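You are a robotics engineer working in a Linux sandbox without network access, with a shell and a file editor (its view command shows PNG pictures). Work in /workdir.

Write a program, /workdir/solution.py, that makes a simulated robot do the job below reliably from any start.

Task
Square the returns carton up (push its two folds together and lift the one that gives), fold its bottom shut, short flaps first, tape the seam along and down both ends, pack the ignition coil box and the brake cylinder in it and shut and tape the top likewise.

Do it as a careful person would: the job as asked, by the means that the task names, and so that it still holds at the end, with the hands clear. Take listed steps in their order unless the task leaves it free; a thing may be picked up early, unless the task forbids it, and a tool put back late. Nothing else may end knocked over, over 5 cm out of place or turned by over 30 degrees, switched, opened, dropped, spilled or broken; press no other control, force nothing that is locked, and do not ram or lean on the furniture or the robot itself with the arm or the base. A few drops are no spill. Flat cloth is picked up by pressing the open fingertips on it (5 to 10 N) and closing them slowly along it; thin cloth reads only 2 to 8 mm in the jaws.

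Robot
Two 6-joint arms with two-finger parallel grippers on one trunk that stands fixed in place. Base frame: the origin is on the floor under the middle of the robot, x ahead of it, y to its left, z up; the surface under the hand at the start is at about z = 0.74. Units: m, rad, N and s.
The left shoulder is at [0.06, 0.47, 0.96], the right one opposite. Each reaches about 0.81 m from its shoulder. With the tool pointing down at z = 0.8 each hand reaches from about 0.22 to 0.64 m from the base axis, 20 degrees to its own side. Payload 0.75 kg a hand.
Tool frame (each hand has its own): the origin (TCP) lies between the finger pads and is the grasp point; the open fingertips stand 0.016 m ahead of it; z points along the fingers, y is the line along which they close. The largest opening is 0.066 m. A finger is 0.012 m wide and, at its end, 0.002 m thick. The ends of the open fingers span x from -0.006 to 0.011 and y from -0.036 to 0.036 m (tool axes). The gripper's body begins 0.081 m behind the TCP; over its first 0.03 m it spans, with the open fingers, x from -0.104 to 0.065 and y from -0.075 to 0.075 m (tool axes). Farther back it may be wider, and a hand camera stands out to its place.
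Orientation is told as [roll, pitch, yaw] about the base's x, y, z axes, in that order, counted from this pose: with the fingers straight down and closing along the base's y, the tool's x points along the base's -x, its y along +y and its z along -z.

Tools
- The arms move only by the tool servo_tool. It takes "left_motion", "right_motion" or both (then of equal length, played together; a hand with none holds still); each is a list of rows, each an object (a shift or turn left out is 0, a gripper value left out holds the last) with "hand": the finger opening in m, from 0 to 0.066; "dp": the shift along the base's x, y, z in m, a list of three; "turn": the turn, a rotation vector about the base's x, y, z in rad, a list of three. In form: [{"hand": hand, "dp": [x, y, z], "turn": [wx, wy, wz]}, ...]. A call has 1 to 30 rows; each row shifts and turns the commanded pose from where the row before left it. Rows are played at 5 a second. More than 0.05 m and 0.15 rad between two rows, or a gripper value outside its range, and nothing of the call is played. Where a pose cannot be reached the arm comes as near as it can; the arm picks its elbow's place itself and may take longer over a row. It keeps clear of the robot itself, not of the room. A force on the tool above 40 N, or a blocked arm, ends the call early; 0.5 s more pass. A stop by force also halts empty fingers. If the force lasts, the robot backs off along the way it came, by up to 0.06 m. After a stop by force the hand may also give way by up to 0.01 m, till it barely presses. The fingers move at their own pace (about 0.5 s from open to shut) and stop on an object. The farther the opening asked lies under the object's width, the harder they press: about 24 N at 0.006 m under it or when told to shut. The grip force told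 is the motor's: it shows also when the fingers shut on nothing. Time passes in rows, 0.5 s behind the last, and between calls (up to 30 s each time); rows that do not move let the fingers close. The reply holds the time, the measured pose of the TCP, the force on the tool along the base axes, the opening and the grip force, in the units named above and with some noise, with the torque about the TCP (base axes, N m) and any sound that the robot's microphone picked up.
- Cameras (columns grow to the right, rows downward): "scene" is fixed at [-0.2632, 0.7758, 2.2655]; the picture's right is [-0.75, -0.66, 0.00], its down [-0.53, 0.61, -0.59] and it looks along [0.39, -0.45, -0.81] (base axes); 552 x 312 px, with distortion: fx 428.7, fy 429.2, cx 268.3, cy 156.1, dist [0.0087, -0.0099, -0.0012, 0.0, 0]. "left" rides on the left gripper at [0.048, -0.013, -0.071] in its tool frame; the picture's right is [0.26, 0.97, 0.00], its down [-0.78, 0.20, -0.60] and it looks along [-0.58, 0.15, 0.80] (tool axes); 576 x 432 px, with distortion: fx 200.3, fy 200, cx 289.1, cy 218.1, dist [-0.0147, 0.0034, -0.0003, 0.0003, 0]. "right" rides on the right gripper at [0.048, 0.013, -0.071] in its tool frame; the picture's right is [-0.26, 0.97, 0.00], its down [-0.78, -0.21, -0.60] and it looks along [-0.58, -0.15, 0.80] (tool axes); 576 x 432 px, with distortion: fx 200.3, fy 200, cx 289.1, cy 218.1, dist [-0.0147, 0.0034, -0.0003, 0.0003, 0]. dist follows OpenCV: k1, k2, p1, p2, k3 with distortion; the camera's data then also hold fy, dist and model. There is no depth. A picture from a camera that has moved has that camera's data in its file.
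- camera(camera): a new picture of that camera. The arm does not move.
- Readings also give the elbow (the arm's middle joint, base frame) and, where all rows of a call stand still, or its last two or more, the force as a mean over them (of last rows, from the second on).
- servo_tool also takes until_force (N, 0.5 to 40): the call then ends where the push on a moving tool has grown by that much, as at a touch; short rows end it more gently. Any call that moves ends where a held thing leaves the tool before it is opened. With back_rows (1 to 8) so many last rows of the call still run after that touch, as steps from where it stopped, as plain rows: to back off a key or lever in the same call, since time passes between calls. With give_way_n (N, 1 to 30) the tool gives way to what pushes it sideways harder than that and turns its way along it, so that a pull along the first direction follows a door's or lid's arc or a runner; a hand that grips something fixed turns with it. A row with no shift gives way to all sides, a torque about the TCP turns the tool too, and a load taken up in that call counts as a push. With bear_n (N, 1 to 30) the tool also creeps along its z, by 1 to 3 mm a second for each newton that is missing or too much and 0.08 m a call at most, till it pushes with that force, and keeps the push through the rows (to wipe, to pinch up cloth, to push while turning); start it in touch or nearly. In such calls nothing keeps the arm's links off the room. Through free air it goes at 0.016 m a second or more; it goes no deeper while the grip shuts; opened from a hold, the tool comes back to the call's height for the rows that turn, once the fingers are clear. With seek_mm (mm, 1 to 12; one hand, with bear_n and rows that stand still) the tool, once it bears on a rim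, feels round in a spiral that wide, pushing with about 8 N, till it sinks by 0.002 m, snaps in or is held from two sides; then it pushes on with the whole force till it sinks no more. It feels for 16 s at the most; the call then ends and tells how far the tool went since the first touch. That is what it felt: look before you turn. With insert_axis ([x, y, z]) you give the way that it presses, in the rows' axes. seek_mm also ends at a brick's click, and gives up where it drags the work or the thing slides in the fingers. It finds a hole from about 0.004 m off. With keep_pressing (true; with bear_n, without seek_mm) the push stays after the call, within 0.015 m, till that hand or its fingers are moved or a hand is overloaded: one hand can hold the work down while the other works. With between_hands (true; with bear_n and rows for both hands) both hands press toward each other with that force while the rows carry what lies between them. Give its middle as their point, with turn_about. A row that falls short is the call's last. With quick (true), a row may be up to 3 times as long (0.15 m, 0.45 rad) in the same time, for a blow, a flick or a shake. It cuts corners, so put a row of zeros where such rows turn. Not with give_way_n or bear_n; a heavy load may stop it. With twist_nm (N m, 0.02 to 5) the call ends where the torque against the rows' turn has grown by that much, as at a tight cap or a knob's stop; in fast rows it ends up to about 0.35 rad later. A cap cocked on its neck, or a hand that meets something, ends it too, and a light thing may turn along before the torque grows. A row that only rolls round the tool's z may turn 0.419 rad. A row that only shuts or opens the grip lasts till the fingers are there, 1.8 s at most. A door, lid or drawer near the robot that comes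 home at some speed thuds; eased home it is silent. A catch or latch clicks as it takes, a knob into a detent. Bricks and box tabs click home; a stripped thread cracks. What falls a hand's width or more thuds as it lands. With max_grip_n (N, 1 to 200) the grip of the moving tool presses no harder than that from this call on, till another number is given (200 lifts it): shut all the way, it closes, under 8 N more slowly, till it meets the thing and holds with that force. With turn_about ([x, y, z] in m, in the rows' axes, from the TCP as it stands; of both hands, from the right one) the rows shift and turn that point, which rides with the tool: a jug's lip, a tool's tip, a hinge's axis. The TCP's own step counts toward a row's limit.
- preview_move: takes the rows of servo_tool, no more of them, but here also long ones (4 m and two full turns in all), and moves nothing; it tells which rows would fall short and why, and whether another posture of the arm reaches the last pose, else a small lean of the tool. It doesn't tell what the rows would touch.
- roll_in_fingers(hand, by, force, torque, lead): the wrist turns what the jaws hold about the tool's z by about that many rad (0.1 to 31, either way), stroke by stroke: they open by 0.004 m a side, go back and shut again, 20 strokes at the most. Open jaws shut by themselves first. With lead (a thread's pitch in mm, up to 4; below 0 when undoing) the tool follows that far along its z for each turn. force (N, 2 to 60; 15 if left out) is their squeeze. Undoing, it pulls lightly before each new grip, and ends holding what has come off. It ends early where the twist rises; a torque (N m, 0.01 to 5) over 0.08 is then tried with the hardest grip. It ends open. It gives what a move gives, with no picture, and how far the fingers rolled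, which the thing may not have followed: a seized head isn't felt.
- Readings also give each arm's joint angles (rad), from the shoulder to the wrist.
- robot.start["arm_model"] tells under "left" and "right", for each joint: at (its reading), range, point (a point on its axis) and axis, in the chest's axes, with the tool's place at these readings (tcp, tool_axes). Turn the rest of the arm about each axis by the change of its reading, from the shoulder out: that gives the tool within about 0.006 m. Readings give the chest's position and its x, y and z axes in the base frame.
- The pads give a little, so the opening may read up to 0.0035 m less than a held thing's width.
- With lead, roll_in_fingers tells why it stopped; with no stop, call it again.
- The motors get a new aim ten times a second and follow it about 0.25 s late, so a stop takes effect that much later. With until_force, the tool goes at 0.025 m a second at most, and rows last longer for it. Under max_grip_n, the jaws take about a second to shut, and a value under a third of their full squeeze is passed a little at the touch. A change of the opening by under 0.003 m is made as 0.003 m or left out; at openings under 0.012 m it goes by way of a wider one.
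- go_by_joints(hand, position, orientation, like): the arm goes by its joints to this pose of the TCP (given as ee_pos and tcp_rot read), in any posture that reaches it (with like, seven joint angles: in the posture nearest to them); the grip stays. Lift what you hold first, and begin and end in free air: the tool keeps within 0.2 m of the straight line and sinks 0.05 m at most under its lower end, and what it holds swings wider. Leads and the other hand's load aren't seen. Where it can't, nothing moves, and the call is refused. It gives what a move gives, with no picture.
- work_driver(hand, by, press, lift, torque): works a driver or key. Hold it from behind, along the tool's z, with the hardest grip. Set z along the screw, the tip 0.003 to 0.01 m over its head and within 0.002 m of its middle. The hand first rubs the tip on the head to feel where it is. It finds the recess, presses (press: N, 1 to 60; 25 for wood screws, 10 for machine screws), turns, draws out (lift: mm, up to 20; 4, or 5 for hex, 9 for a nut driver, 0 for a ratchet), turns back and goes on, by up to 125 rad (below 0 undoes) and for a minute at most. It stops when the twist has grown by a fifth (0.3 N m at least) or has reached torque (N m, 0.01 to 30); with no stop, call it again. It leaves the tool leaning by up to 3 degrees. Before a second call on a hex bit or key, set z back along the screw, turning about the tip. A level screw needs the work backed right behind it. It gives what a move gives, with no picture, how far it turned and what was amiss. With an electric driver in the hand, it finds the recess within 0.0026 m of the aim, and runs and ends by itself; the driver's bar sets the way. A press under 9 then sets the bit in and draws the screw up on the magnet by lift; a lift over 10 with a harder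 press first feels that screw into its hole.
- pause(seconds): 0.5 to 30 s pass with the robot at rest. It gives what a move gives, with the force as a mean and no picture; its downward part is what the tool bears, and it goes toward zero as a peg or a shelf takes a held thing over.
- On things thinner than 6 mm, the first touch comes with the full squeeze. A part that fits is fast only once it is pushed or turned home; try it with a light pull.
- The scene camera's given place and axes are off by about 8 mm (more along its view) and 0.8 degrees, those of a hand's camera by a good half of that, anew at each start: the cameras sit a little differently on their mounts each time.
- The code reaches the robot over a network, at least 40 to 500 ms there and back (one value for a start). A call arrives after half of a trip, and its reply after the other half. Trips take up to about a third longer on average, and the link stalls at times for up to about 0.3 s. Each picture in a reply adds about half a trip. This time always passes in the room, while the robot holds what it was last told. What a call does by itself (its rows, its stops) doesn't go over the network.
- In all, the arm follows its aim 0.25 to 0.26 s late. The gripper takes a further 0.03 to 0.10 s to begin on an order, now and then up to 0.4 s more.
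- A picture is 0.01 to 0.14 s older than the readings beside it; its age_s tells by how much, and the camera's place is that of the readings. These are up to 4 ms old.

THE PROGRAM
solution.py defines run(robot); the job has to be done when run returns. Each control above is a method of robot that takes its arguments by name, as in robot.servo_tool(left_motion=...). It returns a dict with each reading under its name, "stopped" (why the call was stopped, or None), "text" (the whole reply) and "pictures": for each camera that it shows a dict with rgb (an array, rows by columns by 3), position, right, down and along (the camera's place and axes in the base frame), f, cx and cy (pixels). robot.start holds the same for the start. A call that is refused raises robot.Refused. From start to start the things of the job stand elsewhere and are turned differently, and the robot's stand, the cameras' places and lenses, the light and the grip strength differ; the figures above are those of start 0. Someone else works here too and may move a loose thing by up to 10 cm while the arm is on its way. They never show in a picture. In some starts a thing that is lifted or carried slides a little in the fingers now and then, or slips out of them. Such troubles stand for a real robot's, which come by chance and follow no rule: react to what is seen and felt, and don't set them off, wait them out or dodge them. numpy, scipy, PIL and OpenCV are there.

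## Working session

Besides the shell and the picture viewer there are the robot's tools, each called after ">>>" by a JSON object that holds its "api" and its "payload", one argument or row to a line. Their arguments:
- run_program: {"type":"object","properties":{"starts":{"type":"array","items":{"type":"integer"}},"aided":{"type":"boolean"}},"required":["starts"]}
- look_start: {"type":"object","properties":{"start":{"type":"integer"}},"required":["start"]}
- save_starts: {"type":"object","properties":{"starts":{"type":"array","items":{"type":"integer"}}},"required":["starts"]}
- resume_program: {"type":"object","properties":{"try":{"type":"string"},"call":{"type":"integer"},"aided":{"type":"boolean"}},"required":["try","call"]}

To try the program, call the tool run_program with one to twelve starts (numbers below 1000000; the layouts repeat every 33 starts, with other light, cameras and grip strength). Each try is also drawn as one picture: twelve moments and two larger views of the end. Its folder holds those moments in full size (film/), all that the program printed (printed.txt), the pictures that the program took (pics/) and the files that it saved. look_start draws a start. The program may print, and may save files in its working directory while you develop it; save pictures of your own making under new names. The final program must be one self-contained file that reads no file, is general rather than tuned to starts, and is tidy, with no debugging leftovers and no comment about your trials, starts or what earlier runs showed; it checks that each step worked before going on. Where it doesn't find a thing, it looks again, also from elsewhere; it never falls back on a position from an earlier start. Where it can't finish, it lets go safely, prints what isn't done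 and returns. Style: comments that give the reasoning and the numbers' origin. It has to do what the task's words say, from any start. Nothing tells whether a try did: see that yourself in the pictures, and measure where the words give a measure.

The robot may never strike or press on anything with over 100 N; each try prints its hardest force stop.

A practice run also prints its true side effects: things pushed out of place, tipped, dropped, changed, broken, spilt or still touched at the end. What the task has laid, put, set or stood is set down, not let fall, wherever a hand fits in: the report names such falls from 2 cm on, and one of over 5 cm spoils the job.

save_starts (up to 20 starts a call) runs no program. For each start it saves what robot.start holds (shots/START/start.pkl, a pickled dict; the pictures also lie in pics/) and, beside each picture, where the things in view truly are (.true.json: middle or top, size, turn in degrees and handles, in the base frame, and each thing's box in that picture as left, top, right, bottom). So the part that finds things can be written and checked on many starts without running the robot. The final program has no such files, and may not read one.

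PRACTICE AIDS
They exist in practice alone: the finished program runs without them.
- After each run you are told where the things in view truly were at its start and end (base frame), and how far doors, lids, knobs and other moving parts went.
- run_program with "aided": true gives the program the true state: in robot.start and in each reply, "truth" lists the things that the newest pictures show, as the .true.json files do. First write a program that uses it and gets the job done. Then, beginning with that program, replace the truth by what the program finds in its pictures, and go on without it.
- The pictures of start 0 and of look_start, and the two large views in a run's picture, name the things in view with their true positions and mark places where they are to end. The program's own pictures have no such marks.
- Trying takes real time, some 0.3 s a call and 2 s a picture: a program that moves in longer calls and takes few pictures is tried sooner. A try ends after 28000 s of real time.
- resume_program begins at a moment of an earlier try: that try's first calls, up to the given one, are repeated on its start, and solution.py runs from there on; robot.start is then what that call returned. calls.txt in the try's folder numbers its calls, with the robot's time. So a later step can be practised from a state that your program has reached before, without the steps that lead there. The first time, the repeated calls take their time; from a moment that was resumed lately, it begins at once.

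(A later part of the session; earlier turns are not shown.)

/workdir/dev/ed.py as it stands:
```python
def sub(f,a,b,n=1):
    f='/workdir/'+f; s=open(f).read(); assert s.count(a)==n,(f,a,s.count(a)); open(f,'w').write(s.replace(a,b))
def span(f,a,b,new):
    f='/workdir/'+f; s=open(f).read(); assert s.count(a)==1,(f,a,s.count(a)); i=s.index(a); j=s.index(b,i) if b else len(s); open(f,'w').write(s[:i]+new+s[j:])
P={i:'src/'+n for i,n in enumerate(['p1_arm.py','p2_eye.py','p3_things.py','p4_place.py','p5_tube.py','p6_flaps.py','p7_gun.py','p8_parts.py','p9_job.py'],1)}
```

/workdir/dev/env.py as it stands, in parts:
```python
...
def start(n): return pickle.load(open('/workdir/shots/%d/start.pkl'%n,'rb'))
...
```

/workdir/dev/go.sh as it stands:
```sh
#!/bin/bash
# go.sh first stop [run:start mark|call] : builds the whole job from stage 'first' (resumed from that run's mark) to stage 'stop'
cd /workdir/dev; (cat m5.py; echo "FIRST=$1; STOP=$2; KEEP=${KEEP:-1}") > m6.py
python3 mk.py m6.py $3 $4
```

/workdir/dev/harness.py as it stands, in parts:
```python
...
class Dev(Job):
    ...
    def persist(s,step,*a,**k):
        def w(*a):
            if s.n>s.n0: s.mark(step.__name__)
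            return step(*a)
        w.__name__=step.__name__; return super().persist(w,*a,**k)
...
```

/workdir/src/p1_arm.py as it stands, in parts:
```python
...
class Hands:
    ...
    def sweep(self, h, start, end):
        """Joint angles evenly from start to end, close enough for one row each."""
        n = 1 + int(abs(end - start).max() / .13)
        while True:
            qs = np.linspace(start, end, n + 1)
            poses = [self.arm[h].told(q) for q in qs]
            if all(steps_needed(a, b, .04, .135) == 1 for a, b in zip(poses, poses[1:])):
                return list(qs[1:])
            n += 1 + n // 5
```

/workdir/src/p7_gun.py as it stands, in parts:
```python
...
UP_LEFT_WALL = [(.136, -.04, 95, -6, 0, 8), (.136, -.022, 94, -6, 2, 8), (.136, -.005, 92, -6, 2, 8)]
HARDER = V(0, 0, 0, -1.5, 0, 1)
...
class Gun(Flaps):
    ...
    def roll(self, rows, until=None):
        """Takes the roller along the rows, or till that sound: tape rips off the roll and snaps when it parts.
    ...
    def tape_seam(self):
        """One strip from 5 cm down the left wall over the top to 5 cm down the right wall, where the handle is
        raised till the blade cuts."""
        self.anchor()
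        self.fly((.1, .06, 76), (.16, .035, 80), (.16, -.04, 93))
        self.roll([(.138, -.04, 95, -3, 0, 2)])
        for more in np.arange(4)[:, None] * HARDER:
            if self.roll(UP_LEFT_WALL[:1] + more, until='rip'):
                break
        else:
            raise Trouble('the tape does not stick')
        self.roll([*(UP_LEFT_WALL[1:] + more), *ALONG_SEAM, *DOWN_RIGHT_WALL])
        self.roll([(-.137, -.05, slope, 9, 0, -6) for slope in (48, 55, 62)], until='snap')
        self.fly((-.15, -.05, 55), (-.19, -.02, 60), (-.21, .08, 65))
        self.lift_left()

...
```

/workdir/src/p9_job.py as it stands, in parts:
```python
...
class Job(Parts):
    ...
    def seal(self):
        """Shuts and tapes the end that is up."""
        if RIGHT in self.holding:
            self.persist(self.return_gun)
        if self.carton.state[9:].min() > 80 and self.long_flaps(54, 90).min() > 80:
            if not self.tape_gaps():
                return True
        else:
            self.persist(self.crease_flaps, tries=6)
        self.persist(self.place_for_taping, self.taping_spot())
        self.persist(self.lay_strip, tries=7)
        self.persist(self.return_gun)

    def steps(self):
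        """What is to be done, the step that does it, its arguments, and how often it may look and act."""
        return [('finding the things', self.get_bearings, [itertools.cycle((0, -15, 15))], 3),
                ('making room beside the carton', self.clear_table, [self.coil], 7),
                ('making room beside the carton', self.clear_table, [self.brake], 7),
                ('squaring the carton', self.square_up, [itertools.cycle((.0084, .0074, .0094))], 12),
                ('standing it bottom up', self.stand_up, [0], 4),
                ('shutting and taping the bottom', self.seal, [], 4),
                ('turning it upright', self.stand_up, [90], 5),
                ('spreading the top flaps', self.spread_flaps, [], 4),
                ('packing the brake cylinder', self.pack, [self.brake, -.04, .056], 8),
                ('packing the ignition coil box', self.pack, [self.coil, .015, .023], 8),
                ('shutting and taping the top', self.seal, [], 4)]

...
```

View /workdir/view/a.png

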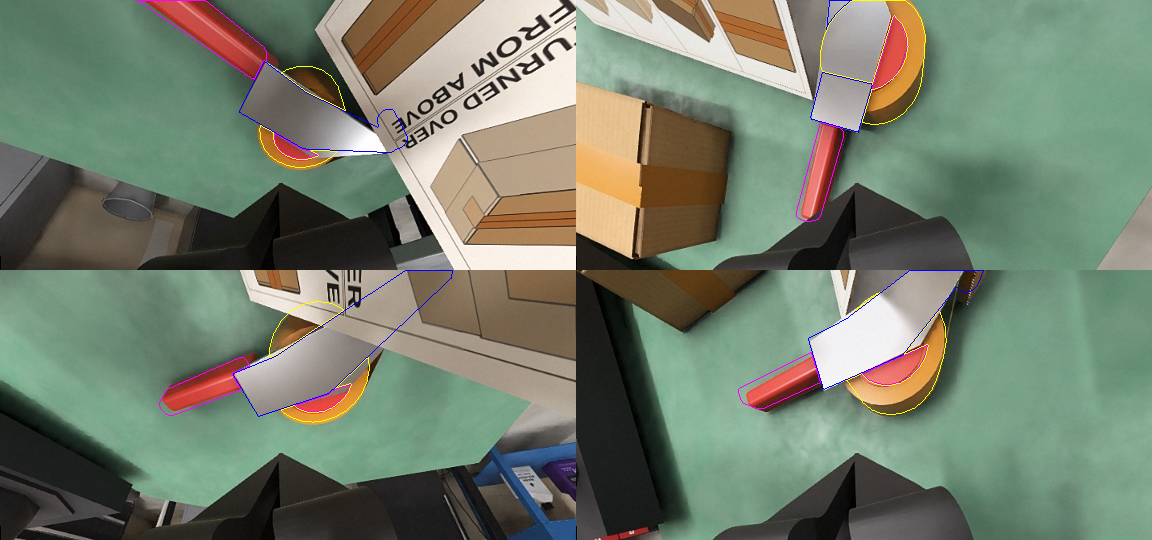

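```bash
cd /workdir/dev; python3 - <<'E'
from ed import *
span(P[7],"        self.roll([(.138, -.04, 95, -3, 0, 2)])","        self.roll([*(UP_LEFT_WALL[1:]","""        stuck = self.roll([(.138, -.04, 95, -3, 0, 2)], until='rip')
        for more in np.arange(3)[:, None] * HARDER:
            if self.roll(UP_LEFT_WALL[:1] + more, until='rip') or stuck:
                break
""")
sub(P[1],"""        \"\"\"Joint angles evenly from start to end, close enough for one row each.\"\"\"
        n = 1 + int(abs(end - start).max() / .13)
""","""        \"\"\"Joint angles evenly from start to end, close enough for one row each. A nearly stretched arm goes
        slowly, as its motors' torque would else read as a large force on the tool.\"\"\"
        n = 1 + int(abs(end - start).max() / (.13 if min(start[2], end[2]) > .65 else .07))
""")
sub(P[9],"""        self.persist(self.lay_strip, tries=7)
        self.persist(self.return_gun)
""","""        self.persist(self.lay_strip, tries=7)
        with contextlib.suppress(GiveUp):  # a gun that has gone astray does not keep the carton from being finished
            self.persist(self.return_gun)
""")
sub(P[9],"""                ('shutting and taping the top', self.seal, [], 4)]""","""                ('shutting and taping the top', self.seal, [], 4),
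                ('putting the tape gun back', self.return_gun, [], 4)]""")
E
python3 dry.py 400 | grep -E 'TROUBLE|Error|calls|Stopped'; ./go.sh 0 99; cat m5.py mk.py f.sh
```

```text
 733 calls
def main(s):
    s.first=FIRST; s.stop=STOP; s.keep=KEEP; s.loud=False
    s.work(FIRST)
"""mk.py main.py [run[:start] mark]  -> solution.py"""
import sys,glob,base64,zlib,py_compile
s=''.join(open(f).read() for f in sorted(glob.glob('/workdir/src/p[0-9]*.py')))+open('/workdir/dev/harness.py').read()+open('/workdir/dev/'+sys.argv[1]).read()
st=''
if len(sys.argv)>2:
    r=sys.argv[2].split(':'); f=sorted(glob.glob('/workdir/runs/%03d_start%s/mark_%s.pkl'%(int(r[0]),r[1] if len(r)>1 else '*',('*_%s' if sys.argv[3].isdigit() else '%s_*')%sys.argv[3])))[0]
    st=base64.b64encode(zlib.compress(open(f,'rb').read())).decode(); print('resume',f.split('/')[3],f.split('_')[-1][:-4])
open('/workdir/solution.py','w').write(s+'\nSTATE=%r\n'%st); py_compile.compile('/workdir/solution.py',doraise=True)
#!/bin/bash
# f.sh [pattern] [run] : short digest of the logs of the last run
n=${2:-$(ls /workdir/runs | tail -1 | cut -c1-3)}
for d in /workdir/runs/${n}_*; do echo "== $(basename $d)"; cat $d/log.txt $d/printed.txt | grep -E "${1:-TROUBLE|Stopped|Error|^=====|NOTE.*(stopped|thud|crack)}" | cut -c1-${3:-190}; done
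```

>>> {"api": "run_program", "payload": {
  "starts": [5,6,8,9,10,11,12,13,14,15,16,17],
  "aided": true
}}

```text
start 5: the program ran to its end; ended at 2380 s after 1058 calls; force stops 3, the hardest at 41 N; side effects: none; picture: runs/097_start5/film.png
truly, at the start (base frame, m): returns carton middle [0.324, -0.128, 0.742], turned -95.0 degrees; ignition coil box middle [0.553, 0.152, 0.767], turned -76.0 degrees; returns carton inside top [0.28, -0.124, 0.828], turned -95.0 degrees; brake cylinder middle [0.297, 0.09, 0.763], turned -83.0 degrees; returns carton left wall middle [0.327, -0.093, 0.749], turned to 2.0 degrees (shut 90.0, open 0.0); returns carton front top flap middle [0.418, -0.136, 0.742], turned to 0.0 degrees (shut 90.0, open 0.0); returns carton back top flap middle [0.403, -0.306, 0.752], turned to 0.0 degrees (shut 90.0, open 0.0); returns carton left top flap middle [0.417, -0.101, 0.749], turned to 0.0 degrees (shut 90.0, open 0.0); returns carton back wall middle [0.309, -0.297, 0.752], turned to 178.0 degrees (shut 90.0, open 0.0); returns carton left bottom flap middle [0.238, -0.085, 0.749], turned to 0.0 degrees (shut 90.0, open 0.0); returns carton right top flap middle [0.396, -0.34, 0.745], turned to -0.0 degrees (shut 90.0, open 0.0); returns carton right wall middle [0.306, -0.333, 0.745], turned to 2.0 degrees (shut 90.0, open 0.0); returns carton front bottom flap middle [0.231, -0.12, 0.742], turned to 0.0 degrees (shut 90.0, open 0.0); returns carton back bottom flap middle [0.216, -0.289, 0.752], turned to 0.0 degrees (shut 90.0, open 0.0); returns carton right bottom flap middle [0.217, -0.324, 0.745], turned to -0.0 degrees (shut 90.0, open 0.0); carton leaflet middle [0.695, -0.247, 0.873],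 turned -90.0 degrees
truly, at the end (base frame, m): returns carton middle [0.424, -0.208, 0.792], turned -87.0 degrees; returns carton right top flap middle [0.34, -0.292, 0.836], turned to 94.3 degrees (shut 90.0, open 0.0); returns carton right wall middle [0.343, -0.335, 0.792], turned to 89.2 degrees (shut 90.0, open 0.0); returns carton front top flap middle [0.381, -0.21, 0.843], turned to 90.4 degrees (shut 90.0, open 0.0); returns carton back top flap middle [0.294, -0.216, 0.843], turned to 90.5 degrees (shut 90.0, open 0.0); returns carton back wall middle [0.251, -0.218, 0.792], turned to 90.8 degrees (shut 90.0, open 0.0); returns carton left top flap middle [0.334, -0.134, 0.836], turned to 93.6 degrees (shut 90.0, open 0.0); returns carton left wall middle [0.332, -0.091, 0.792], turned to 89.2 degrees (shut 90.0, open 0.0)
truly, parts that move: returns carton left wall turns from 90 (shut) to 0 (open) degrees: 2 at the start, 2 to 135 on the way, 89.2 at the end; returns carton front top flap turns from 90 (shut) to 0 (open) degrees: 0 at the start, -47.6 to 90.6 on the way, 90.4 at the end; returns carton back top flap turns from 90 (shut) to 0 (open) degrees: 0 at the start, -40.2 to 90.5 on the way, 90.5 at the end; returns carton left top flap turns from 90 (shut) to 0 (open) degrees: 0 at the start, 0 to 154.2 on the way, 93.6 at the end; returns carton back wall turns from 90 (shut) to 0 (open) degrees: 178 at the start, 45 to 178 on the way, 90.8 at the end; returns carton left bottom flap turns from 90 (shut) to 0 (open) degrees: 0 at the start, 0 to 159.4 on the way, 89.7 at the end; returns carton right top flap turns from 90 (shut) to 0 (open) degrees: -0 at the start, -0 to 154.9 on the way, 94.3 at the end; returns carton right wall turns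 from 90 (shut) to 0 (open) degrees: 2 at the start, 2 to 135 on the way, 89.2 at the end

start 6: the program ran to its end; ended at 1623 s after 704 calls; force stops 0; side effects: none; picture: runs/097_start6/film.png
truly, at the start (base frame, m): returns carton middle [0.292, -0.022, 0.742], turned -81.0 degrees; ignition coil box middle [0.59, 0.384, 0.767], turned 70.0 degrees; returns carton inside top [0.248, -0.029, 0.828], turned -81.0 degrees; brake cylinder middle [0.419, 0.368, 0.763], turned 177.0 degrees; returns carton left top flap middle [0.375, 0.028, 0.749], turned to 0.0 degrees (shut 90.0, open 0.0); returns carton front top flap middle [0.385, -0.006, 0.742], turned to 0.0 degrees (shut 90.0, open 0.0); returns carton left wall middle [0.287, 0.013, 0.749], turned to 2.0 degrees (shut 90.0, open 0.0); returns carton left bottom flap middle [0.198, -0.002, 0.749], turned to 0.0 degrees (shut 90.0, open 0.0); returns carton back top flap middle [0.413, -0.174, 0.752], turned to 0.0 degrees (shut 90.0, open 0.0); returns carton front bottom flap middle [0.2, -0.037, 0.742], turned to 0.0 degrees (shut 90.0, open 0.0); returns carton back wall middle [0.32, -0.189, 0.752], turned to 178.0 degrees (shut 90.0, open 0.0); returns carton right top flap middle [0.415, -0.209, 0.745], turned to -0.0 degrees (shut 90.0, open 0.0); returns carton right wall middle [0.326, -0.224, 0.745], turned to 2.0 degrees (shut 90.0, open 0.0); returns carton back bottom flap middle [0.228, -0.205, 0.752], turned to 0.0 degrees (shut 90.0, open 0.0); returns carton right bottom flap middle [0.237, -0.239, 0.745], turned to -0.0 degrees (shut 90.0, open 0.0); carton leaflet middle [0.623, -0.199, 0.873], turned -101.0 degrees
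truly, at the end (base frame, m): returns carton middle [0.432, -0.144, 0.792], turned -78.0 degrees; returns carton right top flap middle [0.363, -0.24, 0.835], turned to 95.4 degrees (shut 90.0, open 0.0); returns carton right wall middle [0.372, -0.282, 0.792], turned to 89.5 degrees (shut 90.0, open 0.0); returns carton back top flap middle [0.305, -0.172, 0.843], turned to 90.6 degrees (shut 90.0, open 0.0); red tape gun middle [0.455, -0.525, 0.769], turned 2.0 degrees; returns carton front top flap middle [0.39, -0.153, 0.843], turned to 90.5 degrees (shut 90.0, open 0.0); returns carton back wall middle [0.263, -0.181, 0.792], turned to 90.5 degrees (shut 90.0, open 0.0); returns carton left top flap middle [0.332, -0.086, 0.836], turned to 94.5 degrees (shut 90.0, open 0.0); carton leaflet middle [0.623, -0.199, 0.873], turned -101.0 degrees
truly, parts that move: returns carton left top flap turns from 90 (shut) to 0 (open) degrees: 0 at the start, 0 to 155.1 on the way, 94.5 at the end; returns carton front top flap turns from 90 (shut) to 0 (open) degrees: 0 at the start, -44.2 to 90.6 on the way, 90.5 at the end; returns carton left wall turns from 90 (shut) to 0 (open) degrees: 2 at the start, 2 to 135 on the way, 89.5 at the end; returns carton left bottom flap turns from 90 (shut) to 0 (open) degrees: 0 at the start, 0 to 160.6 on the way, 89.8 at the end; returns carton back top flap turns from 90 (shut) to 0 (open) degrees: 0 at the start, -37.2 to 90.6 on the way, 90.6 at the end; returns carton front bottom flap turns from 90 (shut) to 0 (open) degrees: 0 at the start, 0 to 90.7 on the way, 90.2 at the end; returns carton back wall turns from 90 (shut) to 0 (open) degrees: 178 at the start, 45 to 178 on the way, 90.5 at the end; returns carton right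 top flap turns from 90 (shut) to 0 (open) degrees: -0 at the start, -0 to 156.2 on the way, 95.4 at the end

start 8: the program ran to its end; ended at 2029 s after 805 calls; force stops 0; side effects: none; picture: runs/097_start8/film.png
truly, at the start (base frame, m): returns carton middle [0.339, -0.084, 0.742], turned -86.0 degrees; ignition coil box middle [0.301, 0.204, 0.767], turned 62.0 degrees; returns carton inside top [0.295, -0.087, 0.828], turned -86.0 degrees; brake cylinder middle [0.477, 0.148, 0.763], turned 57.0 degrees; returns carton left wall middle [0.337, -0.049, 0.749], turned to 2.0 degrees (shut 90.0, open 0.0); returns carton front bottom flap middle [0.245, -0.09, 0.742], turned to 0.0 degrees (shut 90.0, open 0.0); returns carton left bottom flap middle [0.247, -0.054, 0.749], turned to 0.0 degrees (shut 90.0, open 0.0); returns carton back wall middle [0.35, -0.253, 0.752], turned to 178.0 degrees (shut 90.0, open 0.0); returns carton left top flap middle [0.427, -0.043, 0.749], turned to 0.0 degrees (shut 90.0, open 0.0); returns carton front top flap middle [0.433, -0.078, 0.742], turned to 0.0 degrees (shut 90.0, open 0.0); returns carton back bottom flap middle [0.256, -0.259, 0.752], turned to 0.0 degrees (shut 90.0, open 0.0); returns carton back top flap middle [0.443, -0.247, 0.752], turned to 0.0 degrees (shut 90.0, open 0.0); carton leaflet middle [0.719, -0.267, 0.873], turned -98.0 degrees
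truly, at the end (base frame, m): returns carton middle [0.433, -0.189, 0.792], turned -84.0 degrees; returns carton right top flap middle [0.356, -0.275, 0.834], turned to 97.2 degrees (shut 90.0, open 0.0); returns carton right wall middle [0.359, -0.317, 0.792], turned to 90.9 degrees (shut 90.0, open 0.0); returns carton back top flap middle [0.303, -0.199, 0.843], turned to 90.5 degrees (shut 90.0, open 0.0); returns carton front top flap middle [0.39, -0.193, 0.843], turned to 90.5 degrees (shut 90.0, open 0.0); returns carton back wall middle [0.26, -0.203, 0.792], turned to 89.1 degrees (shut 90.0, open 0.0); returns carton left top flap middle [0.338, -0.118, 0.834], turned to 96.6 degrees (shut 90.0, open 0.0)
truly, parts that move: returns carton left wall turns from 90 (shut) to 0 (open) degrees: 2 at the start, 2 to 135 on the way, 90.9 at the end; returns carton front bottom flap turns from 90 (shut) to 0 (open) degrees: 0 at the start, 0 to 90.6 on the way, 90 at the end; returns carton left bottom flap turns from 90 (shut) to 0 (open) degrees: 0 at the start, 0 to 160.6 on the way, 90.4 at the end; returns carton back wall turns from 90 (shut) to 0 (open) degrees: 178 at the start, 45 to 178 on the way, 89.1 at the end; returns carton left top flap turns from 90 (shut) to 0 (open) degrees: 0 at the start, 0 to 158.1 on the way, 96.6 at the end; returns carton front top flap turns from 90 (shut) to 0 (open) degrees: 0 at the start, -47.2 to 90.6 on the way, 90.5 at the end; returns carton back bottom flap turns from 90 (shut) to 0 (open) degrees: 0 at the start, 0 to 90.7 on the way, 90 at the end; returns carton back top flap turns from 90 (shut) to 0 (open) degrees: 0 at the start, -42.8 to 90.7 on the way, 90.5 at the end

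start 9: the program ran to its end; ended at 1849 s after 801 calls; force stops 0; side effects: none; picture: runs/097_start9/film.png
truly, at the start (base frame, m): ignition coil box middle [0.69, 0.216, 0.767], turned 174.0 degrees; returns carton inside top [0.299, -0.124, 0.828], turned -62.0 degrees; brake cylinder middle [0.517, 0.166, 0.763], turned -156.0 degrees; returns carton left wall middle [0.321, -0.072, 0.749], turned to 2.0 degrees (shut 90.0, open 0.0); returns carton left bottom flap middle [0.242, -0.115, 0.749], turned to 0.0 degrees (shut 90.0, open 0.0); returns carton front bottom flap middle [0.255, -0.147, 0.742], turned to 0.0 degrees (shut 90.0, open 0.0); returns carton left top flap middle [0.401, -0.03, 0.749], turned to 0.0 degrees (shut 90.0, open 0.0); returns carton front top flap middle [0.421, -0.059, 0.742], turned to 0.0 degrees (shut 90.0, open 0.0); returns carton back wall middle [0.418, -0.253, 0.752], turned to 178.0 degrees (shut 90.0, open 0.0); returns carton back bottom flap middle [0.336, -0.297, 0.752], turned to 0.0 degrees (shut 90.0, open 0.0); returns carton back top flap middle [0.501, -0.209, 0.752], turned to 0.0 degrees (shut 90.0, open 0.0); carton leaflet middle [0.718, -0.198, 0.873], turned -88.0 degrees
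truly, at the end (base frame, m): returns carton middle [0.434, -0.176, 0.792], turned -84.0 degrees; returns carton right top flap middle [0.356, -0.262, 0.835], turned to 94.9 degrees (shut 90.0, open 0.0); returns carton right wall middle [0.359, -0.305, 0.792], turned to 90.7 degrees (shut 90.0, open 0.0); returns carton back top flap middle [0.304, -0.187, 0.843], turned to 90.5 degrees (shut 90.0, open 0.0); returns carton front top flap middle [0.391, -0.181, 0.843], turned to 90.4 degrees (shut 90.0, open 0.0); returns carton back wall middle [0.261, -0.191, 0.792], turned to 89.3 degrees (shut 90.0, open 0.0); returns carton left top flap middle [0.339, -0.105, 0.835], turned to 95.9 degrees (shut 90.0, open 0.0)
truly, parts that move: returns carton left wall turns from 90 (shut) to 0 (open) degrees: 2 at the start, 2 to 135 on the way, 90.7 at the end; returns carton left bottom flap turns from 90 (shut) to 0 (open) degrees: 0 at the start, 0 to 160.7 on the way, 89.7 at the end; returns carton front bottom flap turns from 90 (shut) to 0 (open) degrees: 0 at the start, 0 to 90.7 on the way, 90 at the end; returns carton left top flap turns from 90 (shut) to 0 (open) degrees: 0 at the start, 0 to 156 on the way, 95.9 at the end; returns carton front top flap turns from 90 (shut) to 0 (open) degrees: 0 at the start, -44.6 to 90.6 on the way, 90.4 at the end; returns carton back wall turns from 90 (shut) to 0 (open) degrees: 178 at the start, 45 to 178 on the way, 89.3 at the end; returns carton back bottom flap turns from 90 (shut) to 0 (open) degrees: 0 at the start, -0.1 to 90.7 on the way, 90 at the end; returns carton back top flap turns from 90 (shut) to 0 (open) degrees: 0 at the start, -40.3 to 90.7 on the way, 90.5 at the end

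start 10: the program ran to its end; ended at 1855 s after 883 calls; force stops 0; side effects: none; picture: runs/097_start10/film.png
truly, at the start (base frame, m): returns carton middle [0.304, -0.039, 0.742], turned -72.0 degrees; ignition coil box middle [0.502, 0.327, 0.767], turned 165.0 degrees; returns carton inside top [0.262, -0.052, 0.828], turned -72.0 degrees; brake cylinder middle [0.379, 0.3, 0.763], turned 51.0 degrees; returns carton left wall middle [0.293, -0.005, 0.749], turned to 2.0 degrees (shut 90.0, open 0.0); returns carton left top flap middle [0.379, 0.022, 0.749], turned to 0.0 degrees (shut 90.0, open 0.0); returns carton front top flap middle [0.393, -0.01, 0.742], turned to 0.0 degrees (shut 90.0, open 0.0); returns carton left bottom flap middle [0.208, -0.033, 0.749], turned to 0.0 degrees (shut 90.0, open 0.0); returns carton front bottom flap middle [0.215, -0.067, 0.742], turned to 0.0 degrees (shut 90.0, open 0.0); returns carton back wall middle [0.356, -0.201, 0.752], turned to 178.0 degrees (shut 90.0, open 0.0); returns carton back top flap middle [0.445, -0.172, 0.752], turned to 0.0 degrees (shut 90.0, open 0.0); returns carton back bottom flap middle [0.266, -0.229, 0.752], turned to 0.0 degrees (shut 90.0, open 0.0); returns carton right bottom flap middle [0.281, -0.262, 0.745], turned to -0.0 degrees (shut 90.0, open 0.0); carton leaflet middle [0.646, -0.019, 0.873], turned -87.0 degrees
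truly, at the end (base frame, m): returns carton middle [0.402, -0.156, 0.792], turned -84.0 degrees; returns carton right top flap middle [0.323, -0.243, 0.834], turned to 97.1 degrees (shut 90.0, open 0.0); returns carton right wall middle [0.327, -0.286, 0.792], turned to 90.0 degrees (shut 90.0, open 0.0); returns carton front top flap middle [0.359, -0.16, 0.843], turned to 90.6 degrees (shut 90.0, open 0.0); returns carton back top flap middle [0.272, -0.168, 0.843], turned to 90.7 degrees (shut 90.0, open 0.0); returns carton back wall middle [0.229, -0.173, 0.792], turned to 90.0 degrees (shut 90.0, open 0.0); red tape gun middle [0.56, -0.494, 0.769], turned -27.0 degrees; returns carton left top flap middle [0.308, -0.086, 0.833], turned to 97.7 degrees (shut 90.0, open 0.0)
truly, parts that move: returns carton left wall turns from 90 (shut) to 0 (open) degrees: 2 at the start, 2 to 135 on the way, 90 at the end; returns carton left top flap turns from 90 (shut) to 0 (open) degrees: 0 at the start, 0 to 160.7 on the way, 97.7 at the end; returns carton front top flap turns from 90 (shut) to 0 (open) degrees: 0 at the start, -47 to 91.1 on the way, 90.6 at the end; returns carton left bottom flap turns from 90 (shut) to 0 (open) degrees: 0 at the start, 0 to 156.1 on the way, 89.7 at the end; returns carton front bottom flap turns from 90 (shut) to 0 (open) degrees: 0 at the start, 0 to 90.6 on the way, 90 at the end; returns carton back wall turns from 90 (shut) to 0 (open) degrees: 178 at the start, 45 to 178 on the way, 90 at the end; returns carton back top flap turns from 90 (shut) to 0 (open) degrees: 0 at the start, -41.8 to 91.1 on the way, 90.7 at the end; returns carton back bottom flap turns from 90 (shut) to 0 (open) degrees: 0 at the start, 0 to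 90.6 on the way, 90 at the end

start 11: the program ran to its end; ended at 1799 s after 760 calls; force stops 0; side effects: none; picture: runs/097_start11/film.png
truly, at the start (base frame, m): ignition coil box middle [0.593, 0.185, 0.767], turned 95.0 degrees; returns carton inside top [0.436, -0.138, 0.828], turned -111.0 degrees; brake cylinder middle [0.442, 0.32, 0.763], turned -156.0 degrees; returns carton left bottom flap middle [0.406, -0.09, 0.749], turned to 0.0 degrees (shut 90.0, open 0.0); returns carton front bottom flap middle [0.389, -0.121, 0.742], turned to 0.0 degrees (shut 90.0, open 0.0); returns carton back bottom flap middle [0.329, -0.28, 0.752], turned to 0.0 degrees (shut 90.0, open 0.0); returns carton left wall middle [0.49, -0.121, 0.749], turned to 2.0 degrees (shut 90.0, open 0.0); returns carton back wall middle [0.417, -0.313, 0.752], turned to 178.0 degrees (shut 90.0, open 0.0); returns carton left top flap middle [0.574, -0.153, 0.749], turned to 0.0 degrees (shut 90.0, open 0.0); returns carton front top flap middle [0.565, -0.187, 0.742], turned to 0.0 degrees (shut 90.0, open 0.0); returns carton back top flap middle [0.505, -0.346, 0.752], turned to 0.0 degrees (shut 90.0, open 0.0)
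truly, at the end (base frame, m): returns carton middle [0.47, -0.171, 0.792], turned -84.0 degrees; returns carton right top flap middle [0.391, -0.259, 0.837], turned to 93.0 degrees (shut 90.0, open 0.0); returns carton right wall middle [0.395, -0.302, 0.792], turned to 89.3 degrees (shut 90.0, open 0.0); returns carton back top flap middle [0.34, -0.185, 0.843], turned to 90.4 degrees (shut 90.0, open 0.0); returns carton front top flap middle [0.427, -0.175, 0.843], turned to 90.3 degrees (shut 90.0, open 0.0); returns carton back wall middle [0.297, -0.19, 0.792], turned to 90.7 degrees (shut 90.0, open 0.0); returns carton left top flap middle [0.376, -0.102, 0.835], turned to 95.2 degrees (shut 90.0, open 0.0); red tape gun middle [0.594, -0.578, 0.769], turned -29.0 degrees
truly, parts that move: returns carton left bottom flap turns from 90 (shut) to 0 (open) degrees: 0 at the start, 0 to 159.9 on the way, 89.7 at the end; returns carton front bottom flap turns from 90 (shut) to 0 (open) degrees: 0 at the start, 0 to 90.8 on the way, 90 at the end; returns carton back bottom flap turns from 90 (shut) to 0 (open) degrees: 0 at the start, 0 to 90.7 on the way, 90 at the end; returns carton left wall turns from 90 (shut) to 0 (open) degrees: 2 at the start, 2 to 135 on the way, 89.3 at the end; returns carton back wall turns from 90 (shut) to 0 (open) degrees: 178 at the start, 45 to 178 on the way, 90.7 at the end; returns carton left top flap turns from 90 (shut) to 0 (open) degrees: 0 at the start, 0 to 156.6 on the way, 95.2 at the end; returns carton front top flap turns from 90 (shut) to 0 (open) degrees: 0 at the start, -47 to 90.6 on the way, 90.3 at the end; returns carton back top flap turns from 90 (shut) to 0 (open) degrees: 0 at the start, -41.1 to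 90.6 on the way, 90.4 at the end

start 12: the program ran to its end; ended at 1829 s after 792 calls; force stops 0; side effects: none; picture: runs/097_start12/film.png
truly, at the start (base frame, m): returns carton middle [0.333, -0.089, 0.742], turned -99.0 degrees; ignition coil box middle [0.313, 0.227, 0.767], turned -43.0 degrees; returns carton inside top [0.289, -0.083, 0.828], turned -99.0 degrees; brake cylinder middle [0.45, 0.188, 0.763], turned -130.0 degrees; returns carton left wall middle [0.339, -0.055, 0.749], turned to 2.0 degrees (shut 90.0, open 0.0); returns carton left top flap middle [0.428, -0.068, 0.749], turned to 0.0 degrees (shut 90.0, open 0.0); returns carton left bottom flap middle [0.25, -0.041, 0.749], turned to 0.0 degrees (shut 90.0, open 0.0); returns carton front bottom flap middle [0.241, -0.075, 0.742], turned to 0.0 degrees (shut 90.0, open 0.0); returns carton back bottom flap middle [0.215, -0.243, 0.752], turned to 0.0 degrees (shut 90.0, open 0.0); returns carton back wall middle [0.308, -0.257, 0.752], turned to 178.0 degrees (shut 90.0, open 0.0); returns carton front top flap middle [0.426, -0.103, 0.742], turned to 0.0 degrees (shut 90.0, open 0.0); returns carton right bottom flap middle [0.214, -0.278, 0.745], turned to -0.0 degrees (shut 90.0, open 0.0); returns carton right wall middle [0.302, -0.292, 0.745], turned to 2.0 degrees (shut 90.0, open 0.0); carton leaflet middle [0.65, -0.08, 0.873], turned -89.0 degrees; returns carton back top flap middle [0.401, -0.271, 0.752], turned to 0.0 degrees (shut 90.0, open 0.0); returns carton right top flap middle [0.391, -0.305, 0.745], turned to -0.0 degrees (shut 90.0, open 0.0)
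truly, at the end (base frame, m): returns carton middle [0.466, -0.171, 0.792], turned -81.0 degrees; returns carton right top flap middle [0.393, -0.262, 0.836], turned to 93.6 degrees (shut 90.0, open 0.0); returns carton right wall middle [0.399, -0.304, 0.792], turned to 90.5 degrees (shut 90.0, open 0.0); returns carton back top flap middle [0.337, -0.19, 0.843], turned to 90.5 degrees (shut 90.0, open 0.0); returns carton front top flap middle [0.423, -0.178, 0.843], turned to 90.4 degrees (shut 90.0, open 0.0); returns carton back wall middle [0.294, -0.196, 0.792], turned to 89.5 degrees (shut 90.0, open 0.0); red tape gun middle [0.446, -0.633, 0.769], turned 18.0 degrees; returns carton left top flap middle [0.368, -0.106, 0.836], turned to 94.6 degrees (shut 90.0, open 0.0)
truly, parts that move: returns carton left wall turns from 90 (shut) to 0 (open) degrees: 2 at the start, 2 to 135 on the way, 90.5 at the end; returns carton left top flap turns from 90 (shut) to 0 (open) degrees: 0 at the start, 0 to 155 on the way, 94.6 at the end; returns carton left bottom flap turns from 90 (shut) to 0 (open) degrees: 0 at the start, 0 to 159.3 on the way, 89.7 at the end; returns carton front bottom flap turns from 90 (shut) to 0 (open) degrees: 0 at the start, 0 to 90.7 on the way, 90 at the end; returns carton back bottom flap turns from 90 (shut) to 0 (open) degrees: 0 at the start, -0.3 to 90.6 on the way, 90 at the end; returns carton back wall turns from 90 (shut) to 0 (open) degrees: 178 at the start, 45 to 178 on the way, 89.5 at the end; returns carton front top flap turns from 90 (shut) to 0 (open) degrees: 0 at the start, -45.8 to 90.5 on the way, 90.4 at the end; returns carton right bottom flap turns from 90 (shut) to 0 (open) degrees: -0 at the start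, -0 to 160.8 on the way, 89.7 at the end

start 13: the program ran to its end; ended at 1800 s after 738 calls; force stops 0; side effects: none; picture: runs/097_start13/film.png
truly, at the start (base frame, m): returns carton middle [0.32, -0.142, 0.742], turned -67.0 degrees; ignition coil box middle [0.422, 0.237, 0.767], turned -5.0 degrees; returns carton inside top [0.28, -0.16, 0.828], turned -67.0 degrees; brake cylinder middle [0.287, 0.197, 0.763], turned -78.0 degrees; returns carton back wall middle [0.388, -0.298, 0.752], turned to 178.0 degrees (shut 90.0, open 0.0); returns carton back top flap middle [0.474, -0.26, 0.752], turned to 0.0 degrees (shut 90.0, open 0.0); returns carton back bottom flap middle [0.302, -0.335, 0.752], turned to 0.0 degrees (shut 90.0, open 0.0); carton leaflet middle [0.601, -0.096, 0.873], turned -72.0 degrees; returns carton front top flap middle [0.406, -0.104, 0.742], turned to 0.0 degrees (shut 90.0, open 0.0); returns carton left wall middle [0.306, -0.11, 0.749], turned to 2.0 degrees (shut 90.0, open 0.0); returns carton left top flap middle [0.389, -0.074, 0.749], turned to 0.0 degrees (shut 90.0, open 0.0); returns carton front bottom flap middle [0.234, -0.179, 0.742], turned to 0.0 degrees (shut 90.0, open 0.0); returns carton left bottom flap middle [0.224, -0.145, 0.749], turned to 0.0 degrees (shut 90.0, open 0.0)
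truly, at the end (base frame, m): returns carton middle [0.447, -0.157, 0.792], turned -81.0 degrees; returns carton right top flap middle [0.374, -0.248, 0.834], turned to 96.4 degrees (shut 90.0, open 0.0); returns carton right wall middle [0.38, -0.29, 0.792], turned to 90.2 degrees (shut 90.0, open 0.0); returns carton back top flap middle [0.318, -0.176, 0.843], turned to 90.6 degrees (shut 90.0, open 0.0); returns carton front top flap middle [0.404, -0.163, 0.843], turned to 90.5 degrees (shut 90.0, open 0.0); red tape gun middle [0.382, -0.607, 0.769], turned 1.0 degrees; returns carton back wall middle [0.275, -0.183, 0.792], turned to 89.8 degrees (shut 90.0, open 0.0); returns carton left top flap middle [0.348, -0.092, 0.835], turned to 96.0 degrees (shut 90.0, open 0.0)
truly, parts that move: returns carton back wall turns from 90 (shut) to 0 (open) degrees: 178 at the start, 45 to 178 on the way, 89.8 at the end; returns carton back top flap turns from 90 (shut) to 0 (open) degrees: 0 at the start, -39.7 to 91 on the way, 90.6 at the end; returns carton back bottom flap turns from 90 (shut) to 0 (open) degrees: 0 at the start, 0 to 90.6 on the way, 90 at the end; returns carton front top flap turns from 90 (shut) to 0 (open) degrees: 0 at the start, -46.6 to 90.9 on the way, 90.5 at the end; returns carton left wall turns from 90 (shut) to 0 (open) degrees: 2 at the start, 2 to 135 on the way, 90.2 at the end; returns carton left top flap turns from 90 (shut) to 0 (open) degrees: 0 at the start, 0 to 155.2 on the way, 96 at the end; returns carton front bottom flap turns from 90 (shut) to 0 (open) degrees: 0 at the start, 0 to 90.7 on the way, 90 at the end; returns carton left bottom flap turns from 90 (shut) to 0 (open) degrees: 0 at the start, 0 to 158.9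 on the way, 89.7 at the end

start 14: the program ran to its end; ended at 2042 s after 753 calls; force stops 0; side effects: none; picture: runs/097_start14/film.png
truly, at the start (base frame, m): returns carton middle [0.429, -0.169, 0.742], turned -68.0 degrees; ignition coil box middle [0.628, 0.156, 0.767], turned -136.0 degrees; returns carton inside top [0.387, -0.186, 0.828], turned -68.0 degrees; brake cylinder middle [0.501, 0.225, 0.763], turned 86.0 degrees; returns carton left bottom flap middle [0.332, -0.17, 0.749], turned to 0.0 degrees (shut 90.0, open 0.0); returns carton front bottom flap middle [0.341, -0.204, 0.742], turned to 0.0 degrees (shut 90.0, open 0.0); returns carton left wall middle [0.416, -0.137, 0.749], turned to 2.0 degrees (shut 90.0, open 0.0); returns carton back bottom flap middle [0.404, -0.362, 0.752], turned to 0.0 degrees (shut 90.0, open 0.0); returns carton back wall middle [0.492, -0.327, 0.752], turned to 178.0 degrees (shut 90.0, open 0.0); returns carton left top flap middle [0.499, -0.103, 0.749], turned to 0.0 degrees (shut 90.0, open 0.0); returns carton front top flap middle [0.516, -0.135, 0.742], turned to 0.0 degrees (shut 90.0, open 0.0); returns carton back top flap middle [0.579, -0.292, 0.752], turned to 0.0 degrees (shut 90.0, open 0.0)
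truly, at the end (base frame, m): returns carton middle [0.479, -0.163, 0.792], turned -81.0 degrees; returns carton right top flap middle [0.406, -0.255, 0.836], turned to 94.8 degrees (shut 90.0, open 0.0); returns carton right wall middle [0.413, -0.298, 0.792], turned to 89.8 degrees (shut 90.0, open 0.0); returns carton back top flap middle [0.35, -0.185, 0.843], turned to 90.5 degrees (shut 90.0, open 0.0); returns carton front top flap middle [0.436, -0.17, 0.843], turned to 90.5 degrees (shut 90.0, open 0.0); returns carton back wall middle [0.307, -0.192, 0.792], turned to 90.2 degrees (shut 90.0, open 0.0); returns carton left top flap middle [0.38, -0.1, 0.836], turned to 94.8 degrees (shut 90.0, open 0.0)
truly, parts that move: returns carton left bottom flap turns from 90 (shut) to 0 (open) degrees: 0 at the start, 0 to 159.7 on the way, 89.7 at the end; returns carton front bottom flap turns from 90 (shut) to 0 (open) degrees: 0 at the start, 0 to 90.7 on the way, 90 at the end; returns carton left wall turns from 90 (shut) to 0 (open) degrees: 2 at the start, 2 to 135 on the way, 89.8 at the end; returns carton back bottom flap turns from 90 (shut) to 0 (open) degrees: 0 at the start, -0.3 to 90.7 on the way, 90 at the end; returns carton back wall turns from 90 (shut) to 0 (open) degrees: 178 at the start, 45 to 178 on the way, 90.2 at the end; returns carton left top flap turns from 90 (shut) to 0 (open) degrees: 0 at the start, 0 to 155.3 on the way, 94.8 at the end; returns carton front top flap turns from 90 (shut) to 0 (open) degrees: 0 at the start, -44.7 to 90.7 on the way, 90.5 at the end; returns carton back top flap turns from 90 (shut) to 0 (open) degrees: 0 at the start, -40.3 to 90.7 on the way, 90.5 at the end

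start 15: the program ran to its end; ended at 1313 s after 499 calls; force stops 0; side effects: none; picture: runs/097_start15/film.png
truly, at the start (base frame, m): ignition coil box middle [0.721, 0.23, 0.767], turned -3.0 degrees; returns carton inside top [0.394, -0.266, 0.828], turned -88.0 degrees; brake cylinder middle [0.304, 0.088, 0.763], turned -58.0 degrees; returns carton left bottom flap middle [0.347, -0.233, 0.749], turned to 0.0 degrees (shut 90.0, open 0.0); returns carton front bottom flap middle [0.345, -0.268, 0.742], turned to 0.0 degrees (shut 90.0, open 0.0); returns carton left wall middle [0.437, -0.229, 0.749], turned to 2.0 degrees (shut 90.0, open 0.0); returns carton back bottom flap middle [0.351, -0.438, 0.752], turned to 0.0 degrees (shut 90.0, open 0.0); returns carton left top flap middle [0.527, -0.226, 0.749], turned to 0.0 degrees (shut 90.0, open 0.0); returns carton front top flap middle [0.532, -0.261, 0.742], turned to 0.0 degrees (shut 90.0, open 0.0); returns carton back wall middle [0.445, -0.434, 0.752], turned to 178.0 degrees (shut 90.0, open 0.0); returns carton right bottom flap middle [0.357, -0.473, 0.745], turned to -0.0 degrees (shut 90.0, open 0.0); returns carton right wall middle [0.446, -0.47, 0.745], turned to 2.0 degrees (shut 90.0, open 0.0); returns carton back top flap middle [0.539, -0.431, 0.752], turned to 0.0 degrees (shut 90.0, open 0.0); carton leaflet middle [0.755, -0.288, 0.873], turned -73.0 degrees
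truly, at the end (base frame, m): returns carton middle [0.422, -0.001, 0.792], turned -90.0 degrees; ignition coil box middle [0.721, 0.23, 0.767], turned -3.0 degrees; brake cylinder middle [0.349, -0.038, 0.773], turned -1.0 degrees; returns carton right top flap middle [0.334, -0.122, 0.882], turned to -0.0 degrees (shut 90.0, open 0.0); returns carton front top flap middle [0.441, -0.001, 0.882], turned to -25.9 degrees (shut 90.0, open 0.0); returns carton back top flap middle [0.233, 0.0, 0.883], turned to -21.0 degrees (shut 90.0, open 0.0); returns carton left top flap middle [0.336, 0.121, 0.882], turned to 0.0 degrees (shut 90.0, open 0.0); returns carton right wall middle [0.334, -0.122, 0.792], turned to 90.0 degrees (shut 90.0, open 0.0); returns carton back wall middle [0.248, 0.0, 0.792], turned to 90.0 degrees (shut 90.0, open 0.0); returns carton left wall middle [0.336, 0.121, 0.792], turned to 90.0 degrees (shut 90.0, open 0.0)
truly, parts that move: returns carton left bottom flap turns from 90 (shut) to 0 (open) degrees: 0 at the start, 0 to 159.1 on the way, 93.6 at the end; returns carton front bottom flap turns from 90 (shut) to 0 (open) degrees: 0 at the start, -1.7 to 90.7 on the way, 90.5 at the end; returns carton left wall turns from 90 (shut) to 0 (open) degrees: 2 at the start, 2 to 135 on the way, 90 at the end; returns carton back bottom flap turns from 90 (shut) to 0 (open) degrees: 0 at the start, -2.4 to 90.7 on the way, 90.5 at the end; returns carton left top flap turns from 90 (shut) to 0 (open) degrees: 0 at the start, 0 to 0 on the way, 0 at the end; returns carton front top flap turns from 90 (shut) to 0 (open) degrees: 0 at the start, -47.3 to 2.3 on the way, -25.9 at the end; returns carton back wall turns from 90 (shut) to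 0 (open) degrees: 178 at the start, 45 to 178 on the way, 90 at the end; returns carton right bottom flap turns from 90 (shut) to 0 (open) degrees: -0 at the start, -0 to 160.5 on the way, 91.6 at the end
Stopped, since the left hand cannot look at [0.34 0.   0.83]. Not done: packing the brake cylinder, packing the ignition coil box, shutting and taping the top, putting the tape gun back

start 16: the program ran to its end; ended at 2820 s after 1236 calls; force stops 0; side effects: none; picture: runs/097_start16/film.png
truly, at the start (base frame, m): returns carton middle [0.256, -0.053, 0.742], turned -85.0 degrees; ignition coil box middle [0.55, 0.165, 0.767], turned -19.0 degrees; returns carton inside top [0.211, -0.057, 0.828], turned -85.0 degrees; brake cylinder middle [0.437, 0.29, 0.763], turned 60.0 degrees; returns carton back top flap middle [0.365, -0.213, 0.752], turned to 0.0 degrees (shut 90.0, open 0.0); returns carton front top flap middle [0.349, -0.044, 0.742], turned to 0.0 degrees (shut 90.0, open 0.0); returns carton back wall middle [0.272, -0.222, 0.752], turned to 178.0 degrees (shut 90.0, open 0.0); carton leaflet middle [0.566, -0.284, 0.873], turned -97.0 degrees; returns carton left top flap middle [0.342, -0.009, 0.749], turned to 0.0 degrees (shut 90.0, open 0.0); returns carton left wall middle [0.252, -0.018, 0.749], turned to 2.0 degrees (shut 90.0, open 0.0); returns carton back bottom flap middle [0.178, -0.231, 0.752], turned to 0.0 degrees (shut 90.0, open 0.0); returns carton left bottom flap middle [0.163, -0.026, 0.749], turned to 0.0 degrees (shut 90.0, open 0.0)
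truly, at the end (base frame, m): returns carton middle [0.409, -0.202, 0.792], turned -87.0 degrees; returns carton right top flap middle [0.326, -0.286, 0.835], turned to 95.5 degrees (shut 90.0, open 0.0); returns carton right wall middle [0.328, -0.329, 0.792], turned to 89.1 degrees (shut 90.0, open 0.0); returns carton front top flap middle [0.366, -0.204, 0.843], turned to 90.4 degrees (shut 90.0, open 0.0); returns carton back top flap middle [0.279, -0.21, 0.843], turned to 90.5 degrees (shut 90.0, open 0.0); carton leaflet middle [0.566, -0.283, 0.873], turned -97.0 degrees; returns carton back wall middle [0.236, -0.212, 0.792], turned to 90.9 degrees (shut 90.0, open 0.0); returns carton left top flap middle [0.319, -0.128, 0.836], turned to 94.7 degrees (shut 90.0, open 0.0); red tape gun middle [0.52, -0.649, 0.769], turned 15.0 degrees; returns carton left wall middle [0.317, -0.085, 0.792], turned to 89.1 degrees (shut 90.0, open 0.0)
truly, parts that move: returns carton back top flap turns from 90 (shut) to 0 (open) degrees: 0 at the start, -38.2 to 90.6 on the way, 90.5 at the end; returns carton front top flap turns from 90 (shut) to 0 (open) degrees: 0 at the start, -44 to 90.5 on the way, 90.4 at the end; returns carton back wall turns from 90 (shut) to 0 (open) degrees: 178 at the start, 45 to 178 on the way, 90.9 at the end; returns carton left top flap turns from 90 (shut) to 0 (open) degrees: 0 at the start, 0 to 155.9 on the way, 94.7 at the end; returns carton left wall turns from 90 (shut) to 0 (open) degrees: 2 at the start, 2 to 135 on the way, 89.1 at the end; returns carton back bottom flap turns from 90 (shut) to 0 (open) degrees: 0 at the start, 0 to 90.5 on the way, 90 at the end; returns carton left bottom flap turns from 90 (shut)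 to 0 (open) degrees: 0 at the start, 0 to 155.5 on the way, 89.7 at the end; returns carton front bottom flap turns from 90 (shut) to 0 (open) degrees: 0 at the start, 0 to 90.5 on the way, 90 at the end
Stopped, since it does not come out right. Not done: shutting and taping the top, putting the tape gun back

start 17: the program ran to its end; ended at 1794 s after 784 calls; force stops 0; side effects: none; picture: runs/097_start17/film.png
truly, at the start (base frame, m): ignition coil box middle [0.666, 0.223, 0.767], turned 169.0 degrees; returns carton inside top [0.299, -0.062, 0.828], turned -63.0 degrees; brake cylinder middle [0.429, 0.225, 0.763], turned 109.0 degrees; returns carton left bottom flap middle [0.243, -0.052, 0.749], turned to 0.0 degrees (shut 90.0, open 0.0); returns carton left wall middle [0.322, -0.01, 0.749], turned to 2.0 degrees (shut 90.0, open 0.0); returns carton front bottom flap middle [0.255, -0.085, 0.742], turned to 0.0 degrees (shut 90.0, open 0.0); returns carton left top flap middle [0.402, 0.031, 0.749], turned to 0.0 degrees (shut 90.0, open 0.0); returns carton front top flap middle [0.422, 0.001, 0.742], turned to 0.0 degrees (shut 90.0, open 0.0); returns carton back bottom flap middle [0.333, -0.236, 0.752], turned to 0.0 degrees (shut 90.0, open 0.0); returns carton back wall middle [0.417, -0.193, 0.752], turned to 178.0 degrees (shut 90.0, open 0.0); returns carton back top flap middle [0.5, -0.15, 0.752], turned to 0.0 degrees (shut 90.0, open 0.0)
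truly, at the end (base frame, m): returns carton middle [0.46, -0.168, 0.792], turned -81.0 degrees; returns carton right top flap middle [0.387, -0.259, 0.835], turned to 95.1 degrees (shut 90.0, open 0.0); returns carton right wall middle [0.393, -0.301, 0.792], turned to 90.3 degrees (shut 90.0, open 0.0); returns carton back top flap middle [0.331, -0.187, 0.843], turned to 90.6 degrees (shut 90.0, open 0.0); returns carton front top flap middle [0.417, -0.175, 0.843], turned to 90.5 degrees (shut 90.0, open 0.0); returns carton back wall middle [0.288, -0.194, 0.792], turned to 89.7 degrees (shut 90.0, open 0.0); returns carton left top flap middle [0.362, -0.103, 0.834], turned to 96.4 degrees (shut 90.0, open 0.0)
truly, parts that move: returns carton left bottom flap turns from 90 (shut) to 0 (open) degrees: 0 at the start, 0 to 158.9 on the way, 89.7 at the end; returns carton left wall turns from 90 (shut) to 0 (open) degrees: 2 at the start, 2 to 135 on the way, 90.3 at the end; returns carton front bottom flap turns from 90 (shut) to 0 (open) degrees: 0 at the start, 0 to 90.6 on the way, 90 at the end; returns carton left top flap turns from 90 (shut) to 0 (open) degrees: 0 at the start, 0 to 158.7 on the way, 96.4 at the end; returns carton front top flap turns from 90 (shut) to 0 (open) degrees: 0 at the start, -43.7 to 90.6 on the way, 90.5 at the end; returns carton back bottom flap turns from 90 (shut) to 0 (open) degrees: 0 at the start, -0.2 to 90.6 on the way, 90 at the end; returns carton back wall turns from 90 (shut) to 0 (open) degrees: 178 at the start, 45 to 178 on the way, 89.7 at the end; returns carton back top flap turns from 90 (shut) to 0 (open) degrees: 0 at the start, -40.1 to 90.7 on the way, 90.6 at the end
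```

```bash
cd /workdir
dev/f.sh 'TROUBLE|Stopped|Error|NOTE.*(stopped|thud|crack|leant|struck)' 097 170
```

```text
== 097_start10
!! TROUBLE clear_table the brake cylinder is not between the fingers
  NOTE #111 ['stopped in row 8 (left hand): the held thing left the tool'] w 0,0
!! TROUBLE clear_table a move was cut short (stopped in row 8 (left hand): the held thing left the tool; the commanded pose is now the measured one)
!! TROUBLE pack a hand met nothing where it should have touched
!! TROUBLE pack the ignition coil box is not found
== 097_start11
== 097_start12
== 097_start13
== 097_start14
== 097_start15
!! TROUBLE pack a move was cut short (out of reach)
!! TROUBLE pack the left hand cannot look at [0.34 0.   0.83]
!! TROUBLE pack the left hand cannot look at [0.34 0.   0.83]
!! TROUBLE pack the left hand cannot look at [0.34 0.   0.83]
Stopped, since the left hand cannot look at [0.34 0.   0.83]. Not done: packing the brake cylinder, packing the ignition coil box, shutting and taping the top, putting th
== 097_start16
!! TROUBLE get_bearings the tape gun is not found
!! TROUBLE pack the brake cylinder has been moved
Stopped, since it does not come out right. Not done: shutting and taping the top, putting the tape gun back
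== 097_start17
== 097_start5
  NOTE #509 ['stopped in row 3 (left hand): the force on the tool passed its limit at 40 N'] w 50,0
!! TROUBLE pack a move was cut short (stopped in row 3 (left hand): the force on the tool passed its limit at 40 N (the readings are from after the stop); the commanded p
  NOTE #550 ['stopped in row 3 (left hand): the force on the tool passed its limit at 40 N'] w 50,0
!! TROUBLE pack a move was cut short (stopped in row 3 (left hand): the force on the tool passed its limit at 40 N (the readings are from after the stop); the commanded p
!! TROUBLE pack the ignition coil box is not between the fingers
  NOTE #626 ['stopped in row 3 (left hand): the force on the tool passed its limit at 41 N'] w 61,0
!! TROUBLE pack a move was cut short (stopped in row 3 (left hand): the force on the tool passed its limit at 41 N (the readings are from after the stop); the commanded p
== 097_start6
== 097_start8
  NOTE #306 ['stopped in row 10 (right hand): the held thing left the tool'] w 0,0
!! TROUBLE ready_gun a move was cut short (stopped in row 10 (right hand): the held thing left the tool; the commanded pose is now the measured one)
!! TROUBLE ready_gun the tape gun has been moved
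  NOTE #736 ['stopped in row 27 (right hand): the held thing left the tool'] w 0,0
!! TROUBLE return_gun a move was cut short (stopped in row 27 (right hand): the held thing left the tool; the commanded pose is now the measured one)
  NOTE #737 ['stopped in row 1 (right hand): the held thing left the tool'] w 0,0
== 097_start9
```

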